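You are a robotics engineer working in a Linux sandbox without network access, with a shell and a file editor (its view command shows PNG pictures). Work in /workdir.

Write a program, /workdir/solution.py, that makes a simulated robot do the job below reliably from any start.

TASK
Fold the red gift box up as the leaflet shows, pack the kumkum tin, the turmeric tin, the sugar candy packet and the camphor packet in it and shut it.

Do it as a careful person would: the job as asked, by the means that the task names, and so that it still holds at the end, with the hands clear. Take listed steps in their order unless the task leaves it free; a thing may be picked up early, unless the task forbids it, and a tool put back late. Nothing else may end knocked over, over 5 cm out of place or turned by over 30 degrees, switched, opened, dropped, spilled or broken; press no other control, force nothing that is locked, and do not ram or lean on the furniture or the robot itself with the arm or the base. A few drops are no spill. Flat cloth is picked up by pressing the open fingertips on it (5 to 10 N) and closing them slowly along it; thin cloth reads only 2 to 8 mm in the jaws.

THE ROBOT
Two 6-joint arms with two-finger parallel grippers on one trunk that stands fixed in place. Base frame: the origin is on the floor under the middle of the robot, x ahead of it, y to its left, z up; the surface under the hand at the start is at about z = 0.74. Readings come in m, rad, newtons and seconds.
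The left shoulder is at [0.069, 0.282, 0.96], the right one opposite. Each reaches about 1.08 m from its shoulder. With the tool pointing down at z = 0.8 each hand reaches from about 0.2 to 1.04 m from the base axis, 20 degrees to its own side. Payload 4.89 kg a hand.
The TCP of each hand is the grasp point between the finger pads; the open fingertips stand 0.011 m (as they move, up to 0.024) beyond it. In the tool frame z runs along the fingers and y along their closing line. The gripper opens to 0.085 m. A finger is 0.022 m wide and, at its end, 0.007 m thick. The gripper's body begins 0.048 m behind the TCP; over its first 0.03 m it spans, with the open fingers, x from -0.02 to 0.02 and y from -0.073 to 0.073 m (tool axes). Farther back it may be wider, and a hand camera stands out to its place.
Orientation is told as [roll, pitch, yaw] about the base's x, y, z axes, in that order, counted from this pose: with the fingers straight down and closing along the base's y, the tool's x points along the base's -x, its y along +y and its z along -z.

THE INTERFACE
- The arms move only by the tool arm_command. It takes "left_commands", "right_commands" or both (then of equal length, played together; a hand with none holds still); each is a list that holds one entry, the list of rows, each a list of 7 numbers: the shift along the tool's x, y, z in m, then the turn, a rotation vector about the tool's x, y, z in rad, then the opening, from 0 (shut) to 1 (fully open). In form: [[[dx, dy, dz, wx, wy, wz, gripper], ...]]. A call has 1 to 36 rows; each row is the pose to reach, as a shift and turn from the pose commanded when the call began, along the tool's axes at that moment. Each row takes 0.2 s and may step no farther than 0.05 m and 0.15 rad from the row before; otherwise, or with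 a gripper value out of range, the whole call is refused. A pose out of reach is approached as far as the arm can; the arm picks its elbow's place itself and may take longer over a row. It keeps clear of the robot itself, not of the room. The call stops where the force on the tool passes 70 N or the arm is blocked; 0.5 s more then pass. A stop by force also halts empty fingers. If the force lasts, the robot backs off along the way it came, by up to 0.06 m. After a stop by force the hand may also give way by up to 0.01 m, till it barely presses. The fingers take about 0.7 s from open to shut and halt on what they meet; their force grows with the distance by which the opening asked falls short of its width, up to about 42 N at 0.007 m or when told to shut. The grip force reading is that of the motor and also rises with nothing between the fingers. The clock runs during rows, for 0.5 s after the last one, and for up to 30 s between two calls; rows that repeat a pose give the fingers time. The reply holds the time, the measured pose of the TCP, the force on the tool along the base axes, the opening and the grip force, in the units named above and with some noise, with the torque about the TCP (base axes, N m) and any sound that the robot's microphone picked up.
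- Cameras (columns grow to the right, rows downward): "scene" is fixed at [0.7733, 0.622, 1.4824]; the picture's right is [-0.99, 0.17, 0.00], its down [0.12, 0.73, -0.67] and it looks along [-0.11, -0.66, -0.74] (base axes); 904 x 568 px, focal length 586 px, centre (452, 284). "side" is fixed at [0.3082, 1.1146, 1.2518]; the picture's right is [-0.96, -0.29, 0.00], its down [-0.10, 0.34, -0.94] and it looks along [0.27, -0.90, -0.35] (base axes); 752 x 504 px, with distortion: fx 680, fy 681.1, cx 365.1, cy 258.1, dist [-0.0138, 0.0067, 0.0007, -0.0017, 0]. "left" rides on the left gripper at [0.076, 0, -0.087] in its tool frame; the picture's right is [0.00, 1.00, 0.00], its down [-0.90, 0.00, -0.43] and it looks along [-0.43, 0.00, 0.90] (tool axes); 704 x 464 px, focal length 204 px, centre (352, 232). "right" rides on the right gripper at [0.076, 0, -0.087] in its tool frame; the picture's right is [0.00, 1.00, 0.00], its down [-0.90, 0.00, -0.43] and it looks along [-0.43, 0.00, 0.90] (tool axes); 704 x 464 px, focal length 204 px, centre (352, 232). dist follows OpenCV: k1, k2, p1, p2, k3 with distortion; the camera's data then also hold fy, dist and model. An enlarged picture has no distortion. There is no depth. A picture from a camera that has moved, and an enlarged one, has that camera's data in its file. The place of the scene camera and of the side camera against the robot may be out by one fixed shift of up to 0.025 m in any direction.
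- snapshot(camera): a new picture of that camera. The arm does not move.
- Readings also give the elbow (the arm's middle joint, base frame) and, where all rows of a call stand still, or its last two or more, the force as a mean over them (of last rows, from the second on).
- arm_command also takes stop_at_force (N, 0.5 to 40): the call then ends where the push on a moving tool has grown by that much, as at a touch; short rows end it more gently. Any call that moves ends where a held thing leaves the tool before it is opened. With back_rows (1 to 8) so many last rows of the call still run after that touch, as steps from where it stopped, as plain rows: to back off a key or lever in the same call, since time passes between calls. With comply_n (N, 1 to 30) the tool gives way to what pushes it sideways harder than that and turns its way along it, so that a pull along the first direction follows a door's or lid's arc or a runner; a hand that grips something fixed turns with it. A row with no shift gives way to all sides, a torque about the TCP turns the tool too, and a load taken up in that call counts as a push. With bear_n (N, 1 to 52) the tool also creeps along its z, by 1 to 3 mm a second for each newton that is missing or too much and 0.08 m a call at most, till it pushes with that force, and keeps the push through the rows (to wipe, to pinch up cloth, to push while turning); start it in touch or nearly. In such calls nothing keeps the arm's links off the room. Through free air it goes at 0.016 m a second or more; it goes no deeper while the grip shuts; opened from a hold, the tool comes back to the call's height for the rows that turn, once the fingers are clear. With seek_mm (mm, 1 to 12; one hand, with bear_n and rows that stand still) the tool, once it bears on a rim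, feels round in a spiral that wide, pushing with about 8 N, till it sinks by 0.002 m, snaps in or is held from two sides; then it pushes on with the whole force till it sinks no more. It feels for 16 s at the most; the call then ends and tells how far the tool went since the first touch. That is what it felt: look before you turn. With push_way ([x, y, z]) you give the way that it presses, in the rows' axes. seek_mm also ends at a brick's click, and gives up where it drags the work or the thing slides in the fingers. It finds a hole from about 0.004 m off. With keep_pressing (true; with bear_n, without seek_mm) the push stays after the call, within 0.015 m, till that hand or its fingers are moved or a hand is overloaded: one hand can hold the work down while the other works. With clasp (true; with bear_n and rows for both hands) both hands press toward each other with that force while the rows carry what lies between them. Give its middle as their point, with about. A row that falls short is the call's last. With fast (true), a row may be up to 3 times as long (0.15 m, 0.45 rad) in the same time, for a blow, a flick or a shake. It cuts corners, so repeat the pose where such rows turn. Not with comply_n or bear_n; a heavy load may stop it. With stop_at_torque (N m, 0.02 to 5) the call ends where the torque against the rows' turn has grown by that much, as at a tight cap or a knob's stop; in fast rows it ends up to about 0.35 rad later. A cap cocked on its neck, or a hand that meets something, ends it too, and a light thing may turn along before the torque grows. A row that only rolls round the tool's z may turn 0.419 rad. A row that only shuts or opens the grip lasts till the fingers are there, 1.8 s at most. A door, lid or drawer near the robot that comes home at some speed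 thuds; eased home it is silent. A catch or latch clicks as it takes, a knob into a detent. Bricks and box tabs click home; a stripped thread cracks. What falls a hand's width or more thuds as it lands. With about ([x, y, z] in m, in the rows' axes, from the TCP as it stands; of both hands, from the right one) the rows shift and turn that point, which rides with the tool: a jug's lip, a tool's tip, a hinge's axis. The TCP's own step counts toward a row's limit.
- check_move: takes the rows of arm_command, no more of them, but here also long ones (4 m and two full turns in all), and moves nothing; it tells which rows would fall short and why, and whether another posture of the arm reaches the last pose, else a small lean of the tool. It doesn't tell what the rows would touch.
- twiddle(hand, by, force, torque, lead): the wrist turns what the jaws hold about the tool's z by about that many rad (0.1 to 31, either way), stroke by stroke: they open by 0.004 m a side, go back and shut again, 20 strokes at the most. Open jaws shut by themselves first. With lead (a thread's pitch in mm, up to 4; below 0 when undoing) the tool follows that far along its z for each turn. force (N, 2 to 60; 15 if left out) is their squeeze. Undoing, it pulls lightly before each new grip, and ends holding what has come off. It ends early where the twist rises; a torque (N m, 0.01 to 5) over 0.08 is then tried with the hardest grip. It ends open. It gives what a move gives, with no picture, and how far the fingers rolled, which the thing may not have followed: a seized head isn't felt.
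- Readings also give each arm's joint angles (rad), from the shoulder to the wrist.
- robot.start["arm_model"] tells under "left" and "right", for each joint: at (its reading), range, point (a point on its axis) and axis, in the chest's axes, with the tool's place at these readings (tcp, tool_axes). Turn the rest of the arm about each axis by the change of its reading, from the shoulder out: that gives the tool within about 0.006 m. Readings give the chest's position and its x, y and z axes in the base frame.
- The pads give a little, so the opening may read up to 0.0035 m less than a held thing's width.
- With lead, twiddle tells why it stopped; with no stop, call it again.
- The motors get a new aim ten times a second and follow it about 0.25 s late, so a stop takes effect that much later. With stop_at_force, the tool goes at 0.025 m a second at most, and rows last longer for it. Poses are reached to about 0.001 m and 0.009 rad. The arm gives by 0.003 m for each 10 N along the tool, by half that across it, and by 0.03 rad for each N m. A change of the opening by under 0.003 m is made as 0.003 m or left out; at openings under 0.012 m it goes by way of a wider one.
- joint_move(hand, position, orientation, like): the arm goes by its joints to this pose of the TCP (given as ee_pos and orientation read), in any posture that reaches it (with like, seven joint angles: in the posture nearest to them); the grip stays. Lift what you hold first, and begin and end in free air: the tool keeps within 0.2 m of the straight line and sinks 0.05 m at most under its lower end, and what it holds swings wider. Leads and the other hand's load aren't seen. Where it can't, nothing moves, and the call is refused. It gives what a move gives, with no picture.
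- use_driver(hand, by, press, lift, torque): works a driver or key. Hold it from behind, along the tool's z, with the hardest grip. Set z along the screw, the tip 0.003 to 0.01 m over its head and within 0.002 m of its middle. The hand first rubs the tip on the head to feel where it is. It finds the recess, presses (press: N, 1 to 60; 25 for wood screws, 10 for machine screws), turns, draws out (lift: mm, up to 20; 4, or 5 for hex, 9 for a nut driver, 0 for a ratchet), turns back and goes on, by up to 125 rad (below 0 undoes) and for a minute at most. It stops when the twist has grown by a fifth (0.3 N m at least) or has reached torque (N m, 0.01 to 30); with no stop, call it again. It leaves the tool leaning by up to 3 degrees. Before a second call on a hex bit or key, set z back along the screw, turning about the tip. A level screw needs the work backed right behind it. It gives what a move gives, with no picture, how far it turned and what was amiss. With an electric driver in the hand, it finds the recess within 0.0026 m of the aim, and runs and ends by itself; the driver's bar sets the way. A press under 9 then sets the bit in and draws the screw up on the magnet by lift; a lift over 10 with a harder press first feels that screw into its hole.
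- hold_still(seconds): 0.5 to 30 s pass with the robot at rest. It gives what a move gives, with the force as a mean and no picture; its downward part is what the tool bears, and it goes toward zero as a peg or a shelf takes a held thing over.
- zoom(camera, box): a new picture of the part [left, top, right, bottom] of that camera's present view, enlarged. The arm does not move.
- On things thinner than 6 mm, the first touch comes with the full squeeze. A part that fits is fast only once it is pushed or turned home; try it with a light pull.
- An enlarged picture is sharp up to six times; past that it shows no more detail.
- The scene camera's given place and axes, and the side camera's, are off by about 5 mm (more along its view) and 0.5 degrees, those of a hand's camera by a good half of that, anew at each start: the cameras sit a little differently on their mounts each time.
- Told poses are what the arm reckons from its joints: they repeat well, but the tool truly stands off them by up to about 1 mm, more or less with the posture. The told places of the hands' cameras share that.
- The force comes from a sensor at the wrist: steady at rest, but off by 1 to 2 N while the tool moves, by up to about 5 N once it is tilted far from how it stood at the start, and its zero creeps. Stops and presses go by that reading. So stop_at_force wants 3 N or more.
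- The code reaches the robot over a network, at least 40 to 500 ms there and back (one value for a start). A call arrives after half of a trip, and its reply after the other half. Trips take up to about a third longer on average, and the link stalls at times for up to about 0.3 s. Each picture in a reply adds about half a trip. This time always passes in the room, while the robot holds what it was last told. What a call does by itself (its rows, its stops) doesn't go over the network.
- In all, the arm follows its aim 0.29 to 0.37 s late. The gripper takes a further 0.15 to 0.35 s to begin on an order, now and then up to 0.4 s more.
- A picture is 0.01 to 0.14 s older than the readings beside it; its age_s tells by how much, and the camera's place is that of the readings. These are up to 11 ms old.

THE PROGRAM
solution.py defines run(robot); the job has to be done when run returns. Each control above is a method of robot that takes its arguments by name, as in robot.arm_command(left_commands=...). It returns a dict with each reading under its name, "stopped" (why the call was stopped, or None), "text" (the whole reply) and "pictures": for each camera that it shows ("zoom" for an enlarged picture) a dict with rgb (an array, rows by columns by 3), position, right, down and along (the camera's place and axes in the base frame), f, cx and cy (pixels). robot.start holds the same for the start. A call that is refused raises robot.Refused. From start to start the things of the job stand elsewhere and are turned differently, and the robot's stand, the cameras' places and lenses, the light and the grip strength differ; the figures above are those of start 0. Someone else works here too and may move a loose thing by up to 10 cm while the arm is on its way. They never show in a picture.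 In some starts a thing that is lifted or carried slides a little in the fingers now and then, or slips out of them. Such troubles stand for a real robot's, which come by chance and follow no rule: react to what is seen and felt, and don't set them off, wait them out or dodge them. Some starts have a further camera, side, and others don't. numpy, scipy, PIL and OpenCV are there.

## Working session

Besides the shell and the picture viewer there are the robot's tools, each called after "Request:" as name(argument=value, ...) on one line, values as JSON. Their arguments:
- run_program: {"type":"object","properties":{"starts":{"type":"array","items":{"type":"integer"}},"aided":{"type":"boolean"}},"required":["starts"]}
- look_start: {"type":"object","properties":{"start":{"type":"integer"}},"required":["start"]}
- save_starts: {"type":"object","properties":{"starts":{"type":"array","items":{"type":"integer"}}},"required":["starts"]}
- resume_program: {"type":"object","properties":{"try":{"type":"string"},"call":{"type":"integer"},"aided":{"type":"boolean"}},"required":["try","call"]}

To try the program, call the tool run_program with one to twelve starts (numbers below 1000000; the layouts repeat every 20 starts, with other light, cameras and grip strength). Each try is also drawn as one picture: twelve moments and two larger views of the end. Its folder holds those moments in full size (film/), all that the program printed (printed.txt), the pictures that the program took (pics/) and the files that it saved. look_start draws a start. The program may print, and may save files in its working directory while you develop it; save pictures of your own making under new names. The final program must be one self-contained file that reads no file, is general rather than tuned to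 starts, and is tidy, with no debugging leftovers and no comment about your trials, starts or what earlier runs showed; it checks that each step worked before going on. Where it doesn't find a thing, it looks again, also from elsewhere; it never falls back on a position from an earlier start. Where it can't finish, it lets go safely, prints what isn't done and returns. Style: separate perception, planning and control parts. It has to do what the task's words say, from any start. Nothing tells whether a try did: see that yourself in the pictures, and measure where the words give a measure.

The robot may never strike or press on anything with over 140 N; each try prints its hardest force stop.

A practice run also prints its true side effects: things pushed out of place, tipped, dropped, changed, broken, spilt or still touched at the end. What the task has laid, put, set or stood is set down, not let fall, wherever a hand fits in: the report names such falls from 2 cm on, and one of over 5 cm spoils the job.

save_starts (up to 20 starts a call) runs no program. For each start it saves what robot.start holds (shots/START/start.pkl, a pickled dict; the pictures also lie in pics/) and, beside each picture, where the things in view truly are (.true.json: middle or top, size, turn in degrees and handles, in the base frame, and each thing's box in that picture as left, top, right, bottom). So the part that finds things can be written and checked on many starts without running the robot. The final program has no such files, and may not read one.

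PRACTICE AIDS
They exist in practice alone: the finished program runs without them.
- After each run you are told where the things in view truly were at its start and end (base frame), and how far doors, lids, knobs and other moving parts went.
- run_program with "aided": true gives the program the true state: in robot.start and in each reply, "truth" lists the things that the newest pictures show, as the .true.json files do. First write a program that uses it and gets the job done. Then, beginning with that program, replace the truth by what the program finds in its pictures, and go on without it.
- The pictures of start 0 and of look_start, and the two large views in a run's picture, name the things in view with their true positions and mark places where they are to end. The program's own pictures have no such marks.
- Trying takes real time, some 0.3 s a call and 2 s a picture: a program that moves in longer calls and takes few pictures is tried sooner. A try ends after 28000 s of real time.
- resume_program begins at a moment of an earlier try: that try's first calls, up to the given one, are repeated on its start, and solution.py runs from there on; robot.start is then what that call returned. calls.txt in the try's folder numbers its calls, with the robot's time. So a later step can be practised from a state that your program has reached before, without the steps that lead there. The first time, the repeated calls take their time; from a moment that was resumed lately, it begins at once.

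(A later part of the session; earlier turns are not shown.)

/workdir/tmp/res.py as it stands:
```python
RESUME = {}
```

```bash
cd /workdir; ls; ls dev tmp; wc -l dev/*.py; cat dev/mk.sh
```

```text
__pycache__
dev
old
pics
runs
shots
solution.py
start0
tmp
dev:
core.py
dbg.py
e1.py
e2.py
e3.py
e4.py
e5.py
f1.py
f10.py
f11.py
f12.py
f13.py
f14.py
f15.py
f2.py
f3.py
f4.py
f4b.py
f5.py
f6.py
f7.py
f8.py
f9.py
g1.py
g2.py
geo.py
job.py
last.sh
lib.py
mk.sh
p2.py
p3.py
paths.py
plan.py
rect.py
run.py
see.py
steps.py

tmp:
a.png
b.png
chk.py
col.py
col2.py
g.png
grip.png
hs0.png
hs1.png
it.png
leaf.png
m0.png
m1.png
m2.png
m3.png
m4.png
replay.py
res.py
s1.py
s2.py
s3.py
s4.py
s5.py
s6.py
t1.py
t2.py
t3.py
t4.py
t5.py
t6.py
t7.py
t8.py
t9.py
top.png
   196 dev/core.py
    59 dev/dbg.py
    27 dev/e1.py
    24 dev/e2.py
    16 dev/e3.py
    17 dev/e4.py
    18 dev/e5.py
    32 dev/f1.py
     9 dev/f10.py
    22 dev/f11.py
    19 dev/f12.py
    22 dev/f13.py
    18 dev/f14.py
    16 dev/f15.py
    27 dev/f2.py
    15 dev/f3.py
    27 dev/f4.py
    33 dev/f4b.py
    12 dev/f5.py
    10 dev/f6.py
    38 dev/f7.py
     9 dev/f8.py
     5 dev/f9.py
    17 dev/g1.py
    12 dev/g2.py
   101 dev/geo.py
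   426 dev/job.py
   105 dev/lib.py
    11 dev/p2.py
     8 dev/p3.py
    21 dev/paths.py
   232 dev/plan.py
    17 dev/rect.py
    77 dev/run.py
   401 dev/see.py
    30 dev/steps.py
  2129 total
#!/bin/bash
# [R=try:call] [L=last step] dev/mk.sh
cd /workdir; python3 - "$R" "$L" "$C" > tmp/res.py <<'PY'
import sys, json, glob, os
r, l, c = sys.argv[1:4]; o = {'cheat': 1} if c else {}
if l: o['last'] = int(l)
if r:
    t, n = r.split(':'); o['n'] = int(n); o['job'] = json.load(open(glob.glob(f'runs/{t}*/saves.json')[0]))[n]
print('RESUME =', o)
PY
cat tmp/res.py dev/core.py dev/see.py dev/plan.py dev/job.py dev/dbg.py dev/run.py > solution.py; python3 -m py_compile solution.py; cut -c1-60 tmp/res.py
```

```bash
cd /workdir; cat dev/core.py
```

```text
import copy
import itertools
import math
import re
from typing import NamedTuple

import cv2
import numpy as np
from scipy.spatial.transform import Rotation

TABLE = 740.0
STROKE = 85.4
HANDS = ("left", "right")
DOWN = np.diag([-1.0, 1.0, -1.0])


def sin(a):
    return math.sin(math.radians(a))


def cos(a):
    return math.cos(math.radians(a))


def turn2(a):
    return np.array([[cos(a), -sin(a)], [sin(a), cos(a)]])


def wrap(a, period=360.0):
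    return (a + period / 2) % period - period / 2


def spin(*degrees):
    return Rotation.from_rotvec(np.radians(degrees)).as_matrix()


def finger_reach(w):
    """How far the finger ends stand beyond the TCP at opening w."""
    return 9.7 + math.sqrt(57.5 ** 2 - (w / 2 - 5.7) ** 2) - 44.0


class Key(NamedTuple):
    """A hand pose. The point (ox, oy) of the finger ends, in tool axes, is at (x, y, z); the camera
    is on the side of azimuth cam; the hand leans lx, ly degrees toward +x, +y and is w open."""
    x: float
    y: float
    z: float
    cam: float = -90.0
    lx: float = 0.0
    ly: float = 0.0
    w: float = 0.0
    ox: float = 0.0
    oy: float = 0.0

    def but(self, **changes):
        return self._replace(**changes)

    def moved(self, x=0.0, y=0.0, z=0.0):
        return self._replace(x=self.x + x, y=self.y + y, z=self.z + z)

    def axes(self):
        return spin(-self.ly, self.lx, 0) @ spin(0, 0, self.cam + 180) @ DOWN

    def tcp(self):
        return np.array(self[:3]) - self.axes() @ [self.ox, self.oy, finger_reach(self.w)]

    def on_lowest_corner(self):
        rise = self.axes()[2]
        return self._replace(ox=-11 * float(np.clip(rise[0] * 30, -1, 1)),
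                             oy=-(self.w / 2 + 6) * float(np.clip(rise[1] * 30, -1, 1)))


class Frame(NamedTuple):
    """A level frame on the table; with side = -1 its x is mirrored."""
    x: float
    y: float
    yaw: float
    side: int = 1

    def mirrored(self, side):
        return self._replace(side=side)

    def point(self, x, y):
        return np.array([self.x, self.y]) + turn2(self.yaw) @ [x * self.side, y]

    def local(self, p):
        return (np.asarray(p)[..., :2] - [self.x, self.y]) @ turn2(self.yaw) * [self.side, 1]

    def key(self, k):
        lx, ly = turn2(self.yaw) @ [k.lx * self.side, k.ly]
        cam = k.cam if self.side > 0 else -180 - k.cam
        return Key(*self.point(k.x, k.y), k.z + TABLE, cam + self.yaw, lx, ly, k.w, k.ox, k.oy * self.side)

    def keys(self, *keys):
        return [self.key(k) for k in keys]


class Setback(Exception):
    """An attempt went wrong."""


class Arms:
    """Moves the hands through keys (base frame) and keeps the newest readings."""

    def __init__(self, robot):
        self.robot = robot
        self.reply = robot.start
        self.key = {}
        for hand in HANDS:
            self.key[hand] = Key(0, 0, 0, -180, w=min(STROKE, self.width(hand)))
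            self.key[hand] = self.measured(hand)

    def width(self, hand):
        return 1000 * self.reply[hand + "_grip_width"]

    def force(self, hand):
        return np.array(self.reply.get(hand + "_mean force", self.reply[hand + "_force"]))

    def measured(self, hand):
        """The hand's pose as read, told like its present key."""
        like = self.key[hand]
        axes = Rotation.from_euler("xyz", self.reply[hand + "_orientation"]).as_matrix() @ DOWN
        up = -axes[:, 2]
        level = math.hypot(up[0], up[1])
        lx, ly = up[:2] / max(level, 1e-9) * math.degrees(math.atan2(level, up[2]))
        side = spin(-ly, lx, 0).T @ axes[:, 0]
        cam = like.cam + wrap(math.degrees(math.atan2(side[1], side[0])) - like.cam)
        tip = 1000 * np.array(self.reply[hand + "_ee_pos"]) + axes @ [like.ox, like.oy, finger_reach(like.w)]
        return Key(*tip, cam, lx, ly, like.w, like.ox, like.oy)

    def settle(self, hands):
        """Takes the hands to be where they read; in free air that removes their standing error."""
        self.key.update({hand: self.measured(hand) for hand in hands})

    def _steps(self, start, keys, step, turn):
        out = []
        for end in keys:
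            a, b = np.array(start, float), np.array(end, float)
            swing = 1.05 * np.linalg.norm(b[3:6] - a[3:6])
            shift = np.linalg.norm(b[:3] - a[:3])
            reach = shift + np.linalg.norm(b[7:] - a[7:]) + swing * 0.8
            n = max(1, math.ceil(max(shift / step, swing / turn, reach / 46) - 1e-6))
            out += [Key(*(a + (b - a) * i / n)) for i in range(1, n + 1)]
            start = end
        return out

    def _play(self, steps, options):
        rows = {}
        for hand, keys in steps.items():
            origin, axes = self.key[hand].tcp(), self.key[hand].axes()
            rows[hand + "_commands"] = [[
                [*(axes.T @ (k.tcp() - origin) / 1000).tolist(),
                 *Rotation.from_matrix(axes.T @ k.axes()).as_rotvec().tolist(),
                 float(np.clip(k.w / STROKE, 0, 1))] for k in keys]]
        self.reply = self.robot.arm_command(**rows, **options)
        short = re.search(r".*as far as the arm can.*", self.reply["text"])
        stopped = self.reply["stopped"] or short and short.group()
        if not stopped:
            self.key.update({hand: keys[-1] for hand, keys in steps.items()})
            return None, len(next(iter(steps.values())))
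        row = re.search(r"row (\d+)", stopped)
        done = int(row.group(1)) if row else len(next(iter(steps.values())))
        self.key.update({hand: keys[min(done, len(keys)) - 1] for hand, keys in steps.items()})
        self.settle(HANDS if "measured one" in stopped else steps)
        return stopped, done

    def move(self, paths, step=45.0, turn=8.3, carrying=False, **options):
        """Plays the hands' lists of keys together; returns why it stopped, or None."""
        steps = {hand: self._steps(self.key[hand], keys, step, turn) for hand, keys in paths.items()}
        second_tries = 4
        while any(steps.values()):
            count = min(36, max(map(len, steps.values())))
            aims = {hand: (steps.get(hand) or [self.key[hand]])[-1] for hand in HANDS}
            stopped, done = self._play({hand: (keys + [aims[hand]] * count)[:count]
                                        for hand, keys in steps.items()}, options)
            steps = {hand: keys[done:] for hand, keys in steps.items()}
            if stopped:
                if not second_tries or not self._harmless(stopped, paths, carrying):
                    return stopped
                second_tries -= 1
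                for hand in HANDS:
                    rest = steps.get(hand) or [aims[hand]]
                    steps[hand] = self._steps(self.key[hand], rest[:1], step / 2, turn) + rest[1:]
        return None

    def _harmless(self, stopped, moving, carrying):
        """Card sliding off the fingers reads as a lost load, a lagging arm as a blocked one, and the hand
        that holds the box down may feel a jolt. After those the move can go on."""
        if "left the tool" in stopped:
            return not carrying
        if "blocked" in stopped:
            return all(np.linalg.norm(self.force(hand)) < 10 for hand in moving)
        return "limit" in stopped and not any(f"({hand} hand)" in stopped for hand in moving)

    def wait(self, seconds):
        self.reply = self.robot.hold_still(seconds=seconds)
```

```bash
cd /workdir; cat dev/job.py
```

```text
# ---------------------------------------------------------------- the job

class Job:
    """The steps in the leaflet's order. Each ends with a check, and raises Setback if that fails."""

    def __init__(self, robot):
        self.arms, self.eyes = Arms(robot), Eyes(robot)
        self.box, self.items, self.edge = None, {}, None
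        self.holding = None
        self.views = []

    def steps(self):
        return [("find the things", self.survey), ("lay the blank out", self.lay_out),
                ("fold the front wall", self.fold_front), ("lift the back wall", self.lift_back),
                ("fold the back wall", self.fold_back), ("move the box off the edge", self.push_away),
                *[(f"fold the {hand} ears", self.fold_ears, hand) for hand in ("right", "left")],
                *[(f"fold and lock the {hand} side", self.fold_side, hand) for hand in ("left", "right")],
                *[(f"pack the {item.name}", self.pack, item) for item in SLOTS],
                *[(f"fold the {hand} wing", self.fold_wing, hand) for hand in ("left", "right")],
                ("fold the flap", self.fold_flap), ("shut the lid", self.shut_lid)]

    # ---- moving and looking

    def frame(self, hand="right"):
        return Frame(self.box["x"], self.box["y"], FACING + wrap(self.box["yaw"] - FACING), SIGN[hand])

    def move(self, paths, **options):
        stopped = self.arms.move(paths, **options)
        if stopped and "stop_at_force" not in options:
            raise Setback(stopped)
        return stopped

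    def go(self, hand, *keys, **options):
        return self.move({hand: self.frame(hand).keys(*keys)}, **options)

    def approach(self, hand, *keys):
        """Goes through free air to where a fine move begins."""
        self.go(hand, *keys, keys[-1])
        self.arms.settle([hand])

    def felt(self, hand):
        """Where the hand is, in its box frame."""
        key = self.arms.measured(hand)
        return np.array([*self.frame(hand).local(key[:2]), key.z - TABLE])

    def free_hands(self):
        return [hand for hand in HANDS if not self.holding or hand != self.holding[0]]

    def packed(self):
        return {item: state for item, state in self.items.items() if state.get("z")}

    def perch(self, hands, z=PERCH.z):
        frames = {hand: self.frame(hand) if self.box.get("front") else self.frame(hand)._replace(yaw=FACING)
                  for hand in hands}
        self.move({hand: frame.keys(*[PERCH.but(z=z)] * 3) for hand, frame in frames.items()})
        self.arms.settle(hands)

    def look(self, *creases, hands=None, z=PERCH.z):
        """Finds the box again from beside it, and measures the named creases; returns how far it has moved."""
        hands = hands or self.free_hands()
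        for height in (z, z + 130):
            self.perch(hands, height)
            self.views = [self.eyes.view(hand) for hand in hands]
            box = self.eyes.box(self.views, self.box, creases, self.packed())
            if box:
                moved = np.linalg.norm(place_of(box) - place_of(self.box)) + 2 * abs(wrap(box["yaw"] - self.box["yaw"]))
                self.box = box
                return moved
        raise Setback("the box isn't seen")

    def expect(self, angles, tolerance=20, **options):
        self.box.update(angles)
        self.look(*angles, **options)
        for name, angle in angles.items():
            if abs(self.box[name] - angle) > tolerance:
                raise Setback(f"the {name} stands at {self.box[name]:.0f} degrees")

    def hold(self, hand, key):
        """One hand presses the box on the table while the other works."""
        if self.holding == (hand, key):
            return
        self.release()
        for _ in range(3):
            self.go(hand, key.but(z=100))
            if self.look(hands=[OTHER[hand]]) < 8:
                break
        self.holding = (hand, key)
        self.approach(hand, key.moved(z=8))
        self.go(hand, *[key.moved(z=-8.5)] * 2, step=6)
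        if self.arms.force(hand)[2] < 9:
            raise Setback("the holding hand feels no box")

    def release(self):
        if self.holding:
            hand, key = self.holding
            self.holding = None
            self.go(hand, key.moved(z=10), key.but(z=100), PERCH)

    # ---- making ready

    def survey(self):
        self.holding, views = None, []
        for x, y, turn in ((520, 200, 0), (680, 300, 90), (460, 330, -30), (760, 170, 20)):
            self.move({hand: [Key(x, -s * y, TABLE + 325, -180 + s * turn, w=STROKE)] * 4 for hand, s in SIGN.items()})
            views = views[-2:] + [self.eyes.view(hand) for hand in HANDS]
            self.box = self.eyes.find_blank(views) if len(views) > 2 else None
            self.edge = self.edge or self.box and self.eyes.table_edge(views, self.box)
            if self.box and self.edge:
                for item in ITEMS:
                    self.items[item] = self.eyes.find_item(item, views, self.box, self.edge) or self.items.get(item)
                if all(self.items.values()):
                    self.perch(HANDS)
                    self.box = self.eyes.find_blank(views + [self.eyes.view(hand) for hand in HANDS]) or self.box
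                    return
        raise Setback("not everything is seen")

    def lay_out(self):
        """Clears the middle of the table and slides the blank there, its front wall over the edge."""
        for _ in range(14):
            blocking = [item for item, state in self.items.items()
                        if distance_to_route(place_of(state), self.box, self.edge) < 300 or abs(state["y"]) < 280]
            goal = laid_out(self.edge)
            ahead, aside = self.frame().point(24, -HALF_Y) - goal.point(24, -HALF_Y)
            if blocking:
                self.park(min(blocking, key=lambda item: self.grasp(item, False).cost))
            elif abs(ahead) > 6 or abs(aside) > 30 or abs(wrap(self.box["yaw"] - FACING)) > 4:
                self.slide_blank()
            else:
                return
        raise Setback("the blank doesn't come to its place")

    def slide_blank(self):
        self.look()
        plan = plan_stroke(self.box, self.edge)
        if not plan:
            return self.drag_blank()
        self.move({hand: [key.moved(z=70)] * 3 for hand, key in plan[0].items()})
        box = self.eyes.box([self.eyes.view(hand) for hand in HANDS], self.box)
        if box and np.linalg.norm(place_of(box) - place_of(self.box)) < 5 and abs(box["yaw"] - self.box["yaw"]) < 2:
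            beside, paths = plan
            self.move({hand: [key.moved(z=10)] * 2 for hand, key in beside.items()})
            self.arms.settle(HANDS)
            self.move({hand: [key.moved(z=-1.5)] * 2 for hand, key in beside.items()}, step=6)
            level = {hand: self.arms.measured(hand).z - TABLE + 0.3 for hand in HANDS}
            self.move({hand: [key.moved(z=level[hand]) for key in [beside[hand], *keys, keys[-1]]]
                       for hand, keys in paths.items()}, step=10, turn=4)
            ends = {hand: np.array(keys[-1][:2]) for hand, keys in paths.items()}
            self.move({hand: [keys[-1].moved(*0.025 * (ends[hand] - ends[OTHER[hand]]), z) for z in (2, 70)]
                       for hand, keys in paths.items()})
            moved = Frame(*(ends["left"] + ends["right"]) / 2, self.box["yaw"] + paths["left"][-1].cam - beside["left"].cam)
            self.box.update(x=moved.x, y=moved.y, yaw=moved.yaw)
        self.look()

    def drag_blank(self):
        """Where no notches can be used, one fingertip presses on the floor and draws the blank to the middle."""
        hand = "left" if self.box["y"] > 0 else "right"
        key = Key(*self.frame().point(0, 30), TABLE + CARD, -180)
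        shift = turning_place(self.edge) - self.frame().point(*HUB)
        self.move({OTHER[hand]: [self.arms.key[OTHER[hand]].but(y=330 * SIGN[hand])], hand: [key.moved(z=70), key.moved(z=8)]})
        self.move({hand: [key.moved(z=-2), key.moved(z=-2), key.moved(*shift, -2), key.moved(*shift, 20)]}, step=12)
        self.box.update(x=self.box["x"] + shift[0], y=self.box["y"] + shift[1])
        self.look()

    # ---- carrying

    def grasp(self, item, packing):
        others = np.vstack([other.footprint(state) for other, state in self.items.items() if other is not item])
        return plan_grasp(item, self.items[item], others, packing)

    def pick(self, item, packing):
        """Takes the item and lifts it; returns the grasp, or None if it can't be taken as packing needs it."""
        for _ in range(5):
            rough = self.grasp(item, packing)
            if packing and not rough.possible:
                return None
            hand = rough.hand
            self.move({hand: [rough.key.moved(z=95)] * 2})
            self.arms.settle([hand])
            view = self.eyes.view(hand)
            state = self.eyes.item(item, [self.eyes.closer(view, self.items[item], 70)], self.items[item])
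            if not state:
                self.items[item] = self.eyes.find_item(item, [view], self.box, self.edge) or self.seek(item)
                continue
            self.items[item] = state
            grasp = self.grasp(item, packing)
            if grasp.hand != hand or abs(grasp.key.cam - rough.key.cam) > 45 or math.dist(grasp.key[:2], rough.key[:2]) > 25:
                continue
            self.move({hand: [grasp.key.moved(z=28)]})
            if not self.move({hand: [grasp.key]}, stop_at_force=8):
                key = grasp.key.but(w=grasp.size - 6)
                self.move({hand: [key] * 5})
                if self.gripping(grasp):
                    self.move({hand: [key.moved(z=35)]}, step=15, carrying=True)
                    return grasp._replace(key=key)
                self.move({hand: [grasp.key] * 4})
            self.move({hand: [grasp.key.moved(z=95)]})
        raise Setback(f"the {item.name} can't be gripped")

    def gripping(self, grasp):
        return abs(self.arms.width(grasp.hand) - grasp.size + 1) < 3.5

    def seek(self, item):
        """Looks for an item from several places."""
        for x, y in ((0, 330), (200, 330), (100, 480)):
            self.move({hand: [self.arms.key[hand].but(z=TABLE + 280)] +
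                       [Key(self.edge + 130 + x, -SIGN[hand] * y, TABLE + 280, -180, w=STROKE)] * 3
                       for hand in self.free_hands()})
            state = self.eyes.find_item(item, [self.eyes.view(hand) for hand in self.free_hands()], self.box, self.edge)
            if state:
                return state
        raise Setback(f"the {item.name} isn't seen")

    def set_down(self, hand, key):
        """Lowers what the hand carries till it stands, and lets go; returns how far above key that was."""
        self.move({hand: [key.moved(z=-1.5)]}, stop_at_force=5, carrying=True)
        key, early = self.arms.key[hand], self.arms.measured(hand).z - key.z
        key = key.but(w=self.arms.width(hand) + 3.6)
        self.move({hand: [key] * 5})
        self.move({hand: [key.moved(*np.tan(np.radians([key.lx, key.ly])) * 85, 85)]}, step=25)
        return early

    def park(self, item):
        _, hand, key, *_ = self.pick(item, False)
        x, y = plan_parking(self.items[item], [state for other, state in self.items.items() if other is not item],
                            self.box, self.edge)
        key = key.but(x=x, y=y)
        self.move({hand: [key.moved(z=35), key.moved(z=10)]}, step=35, carrying=True)
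        self.set_down(hand, key)
        self.items[item] = {"x": x, "y": y, "yaw": self.items[item]["yaw"]}

    # ---- folding

    def fold_front(self):
        self.hold("left", HOLD_BLANK)
        below = front_key(0)
        self.approach("right", below.moved(y=-14, z=75), below.moved(y=-14, z=25))
        if self.go("right", below.moved(y=-14, z=-5), below.moved(y=-4, z=-5), stop_at_force=12):
            raise Setback("the table is in the way under the front wall")
        self.go("right", *[front_key(angle) for angle in range(0, 139, 6)], step=10)
        self.go("right", front_key(146), front_key(154), front_key(161), front_key(168), step=2)
        self.arms.wait(4)
        force = np.linalg.norm(self.arms.force("right"))
        self.go("right", *[front_key(angle) for angle in range(145, 69, -15)],
                front_key(70).moved(y=-10), front_key(70).moved(y=-10, z=60))
        self.box.update({"right front ear": -38, "left front ear": -38})
        self.release()
        self.expect({"front": 92})
        if force < 8:
            raise Setback("the front wall wasn't felt")

    def feel_edge(self, hand, key, axis):
        """Sets a finger on the table beside an edge of the blank and presses it against that edge.
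        That corrects the box's place along the axis; returns the height of the table as this hand reads it."""
        self.approach(hand, key(0, -9, 100), key(0, -9, 10))
        self.go(hand, *[key(0, -9, -2)] * 2, step=6)
        height = self.felt(hand)[2] - 0.4
        self.go(hand, *[key(0, 2.5, height)] * 2, step=4)
        shift = np.eye(2)[axis] * (self.felt(hand)[axis] - key(0, 0, 0)[axis])
        if not -1.7 < shift[axis] < 5:
            raise Setback("the blank's edge isn't where it was seen")
        self.box["x"], self.box["y"] = self.frame(hand).point(*shift)
        return height

    def lift_back(self):
        self.hold("left", HOLD_AHEAD)
        height = self.feel_edge("right", back_edge_key, 1)
        self.go("right", back_edge_key(0, 1.7, height), back_edge_key(2, 1.8, height),
                back_edge_key(7, 2.0, height, lx=11), back_edge_key(13, 2.2, height, lx=23), step=10)
        self.go("right", back_edge_key(13, 2.2, height, -88, 23), back_under_key(13.5, height, 38), turn=3)
        self.go("right", *[back_under_key(angle, height, 38) for angle in (16, 19, 22, 26, 30, 35, *range(40, 95, 6))], step=25)
        clear = back_under_key(30).moved(y=10)
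        self.go("right", *[back_under_key(angle) for angle in range(80, 29, -10)], clear, clear.moved(z=90))
        self.release()
        self.expect({"back": 38}, 18)

    def fold_back(self):
        self.hold("left", HOLD_SIDE)
        clear = back_under_key(20).moved(y=10)
        self.go("right", clear.but(x=150, z=170), clear.moved(z=90), clear, *[back_under_key(angle) for angle in range(30, 131, 10)])
        self.go("right", back_key(130, 120), back_key(130), step=25)
        self.go("right", back_key(145), back_key(157), back_key(169), step=2)
        self.arms.wait(5)
        force = np.linalg.norm(self.arms.force("right"))
        off = back_key(100, 50).but(ly=25)
        self.go("right", back_key(135), off, off.moved(y=50, z=10), off.moved(200, 70, 40).but(w=0, ly=0, cam=-120))
        self.box.update({"right back ear": -28, "left back ear": -28, "back": 92})
        self.release()
        self.expect({"back": 92, "lid": 0}, 15)
        if force < 8:
            raise Setback("the back wall wasn't felt")

    def push_away(self):
        """Near the trunk the hands can't lean, so two spread fingers push the box farther in by its front wall."""
        if self.box["x"] < WORK_X - 20:
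            key = Key(0, -HALF_Y - 1.5, 12, -90, 0, -8, 80, -11)
            self.go("right", key.moved(y=-15, z=90), key.moved(y=-15))
            self.move({"right": [Frame(WORK_X, self.box["y"], FACING).key(key)] * 2}, step=12)
            self.box.update(x=WORK_X, yaw=FACING)
            self.go("right", key.moved(y=-15), key.moved(y=-15, z=90))
            self.look()
            if self.box["x"] < WORK_X - 20:
                raise Setback("the box hasn't moved")

    def fold_ears(self, hand):
        self.hold(OTHER[hand], HOLD_FLOOR)
        for end in (-1, 1):
            outside = ear_key(end, 0).but(y=end * 116)
            self.approach(hand, outside.but(x=200, y=end * 70, z=70), outside.but(x=175, z=30), outside)
            self.go(hand, ear_key(end, 0), ear_key(end, 20), step=15)
            self.go(hand, *[ear_key(end, angle) for angle in np.linspace(35, 158, 9)], step=25)
            self.arms.wait(1)
            self.go(hand, *[ear_key(end, angle) for angle in (130, 105, 80)], ear_key(end, 80).but(x=175, z=30))
        for end in (1, -1) if hand == "left" else ():
            key = upright_key(end)
            self.go(hand, key.but(x=175, y=end * 95), key.but(y=end * 95), key, key,
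                    key.but(y=end * 90), key.but(x=175, y=end * 90))
        self.expect({f"{hand} front ear": 87, f"{hand} back ear": 87}, 45)

    def fold_side(self, hand):
        self.hold(OTHER[hand], HOLD_FLOOR)
        height = self.feel_edge(hand, side_edge_key, 0)
        self.go(hand, side_edge_key(0, 1.7, height), side_edge_key(3, 1.8, height),
                side_edge_key(10, 2.2, height, ly=-11), side_edge_key(16, 2.8, height, ly=-26), step=10)
        self.go(hand, side_edge_key(16, 2.8, height, -178, -26), side_under_key(16.5, height), turn=3)
        self.go(hand, *[side_under_key(angle, height) for angle in range(18, 91, 6)],
                *[side_turn_key(turn) for turn in range(0, 91, 15)], step=15)
        self.go(hand, *[side_over_key(angle) for angle in range(-80, 6, 14)],
                *[side_roll_key(angle) for angle in range(10, 71, 15)], step=15)
        pinch = Key(90, -4, 19, -90, 0, -6)
        self.go(hand, *[pinch.but(x=x, z=14) for x in (84, 85, 86, 86)])
        for _ in range(6):
            self.go(hand, pinch.but(x=88, z=14), pinch.but(x=89, z=24), step=2)
            if self.arms.width(hand) < 12.5:
                break
        self.go(hand, *[pinch.but(w=26, z=24)] * 3, pinch.but(w=26, z=75), *[pinch.but(z=75)] * 2, pinch.but(x=88, z=65))
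        self.go(hand, *[pinch.but(x=88, z=51)] * 3, step=5)
        clicked = "click" in self.arms.reply["text"]
        self.go(hand, pinch.but(z=90))
        self.box.update({f"{hand} top": 90, f"{hand} inner": 90})
        self.expect({f"{hand} outer": 90})
        if not clicked:
            raise Setback("the tabs didn't click")

    # ---- packing

    def inspect(self, item):
        """Looks into the box; returns the item's outline in the box frame, or None if it isn't there."""
        self.look()
        views = [self.eyes.closer(view, self.box, 110) for view in self.views]
        state = self.eyes.packed(item, views, self.box)
        if state:
            self.items[item] = state
            return self.frame().local(item.footprint(state))
        return None

    def pack(self, item):
        self.release()
        self.look()
        grasp = self.pick(item, True)
        if not grasp:
            self.park(item)
            grasp = self.pick(item, True)
        _, hand, key, *_ = grasp
        x, y = SLOTS[item]
        key = Key(x * SIGN[hand], y, key.z - TABLE + CARD, -90, 0, -LEAN, key.w)
        self.go(hand, key.but(x=220, y=-10).moved(z=32), key.but(x=150, y=-10).moved(z=66), key.moved(z=66),
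                key.moved(z=66), key.moved(z=30), step=35, carrying=True)
        self.set_down(hand, self.frame(hand).key(key))
        outline = self.inspect(item)
        if outline is None:
            raise Setback(f"the {item.name} isn't in the box")
        if item in PUSHED_TO:
            hand = "right" if PUSHED_TO[item] > 0 else "left"
            self.hold(OTHER[hand], HOLD_RIM)
            key = Key((outline[:, 0] * SIGN[hand]).min() - 8, outline[:, 1].mean(), 12, -90, -15, -LEAN, 0, 0, -6)
            end = key.but(x=abs(PUSHED_TO[item]))
            self.go(hand, key.but(y=key.y - 18, z=90), key.moved(y=-5, z=22))
            self.go(hand, key, end, end, stop_at_force=10)
            self.go(hand, end.moved(x=-5), end.moved(-10, -18, 80))
            self.release()
            outline = self.inspect(item)

    # ---- shutting

    def fold_wing(self, hand):
        self.hold(OTHER[hand], HOLD_RIM_WIDE)
        behind = wing_key(0)
        self.go(hand, behind.but(x=185, y=0, z=115), behind.but(x=175, y=85), behind.moved(y=12))
        self.go(hand, *[wing_key(angle) for angle in (*range(0, 151, 15), 162)], step=20)
        self.arms.wait(2)
        self.go(hand, *[wing_key(angle) for angle in (140, 115, 90)], wing_key(90).but(x=150))
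        self.release()
        self.expect({f"{hand} wing": 88}, 25, z=280)

    def fold_flap(self):
        """A shut gripper bears on the flap's upright edge, tips the lid forward and folds the flap under its push."""
        self.hold("left", HOLD_RIM_WIDE)
        self.look("lid", z=280)
        edge = flap_key(180 - self.box["back"] - self.box["lid"], 0, FLAP, -5, 6).moved(y=-1.5)
        self.go("right", edge.moved(z=40), edge.moved(z=4))
        self.go("right", *[edge.moved(z=-2.5)] * 2, step=3)
        self.go("right", *[flap_key(rise, angle, FLAP - press, ly, 6) for rise, angle, press, ly in (
            (84, 3, 3, -9), (78, 6, 4, -14), (79, 15, 6, -16), (82, 30, 4, -16), (84, 45, 2, -16),
            (85, 60, 0, -14), (85, 75, 0, -12), (85, 90, 0, -9))], step=4)
        self.arms.wait(1)
        off = flap_key(87, 50, FLAP, -10, 6)
        self.go("right", flap_key(87, 70, FLAP, -10, 6), off, off.moved(z=15), off.moved(z=50))
        self.release()
        self.expect({"flap": 48}, 20, z=280)

    def shut_lid(self):
        self.hold("left", HOLD_RIM_WIDE)
        over = fork_key(87, 55, 36, 3, 12)
        self.go("right", over.moved(z=80), *[over.moved(z=30)] * 2, over)
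        self.go("right", *[fork_key(*pose) for pose in (
            (87, 80, 34, 10, 10), (82, 95, 30, 20, 2), (65, 100, 28, 28), (45, 105, 28, 33), (32, 110, 28, 35),
            (25, 112, 28, 35), (20, 110, 28, 35), (16, 106, 25, 35))], step=6)
        press = Key(-25, -36, 84, 0, 0, -10, 42, 0, -21)
        self.go("right", press, press, press.but(z=70), press.but(z=56), step=5)
        self.arms.wait(3)
        self.go("right", press.but(z=64), press.but(z=120), step=15)
        self.release()
        self.box["flap"] = 90
        self.expect({"lid": 90}, 8)
```

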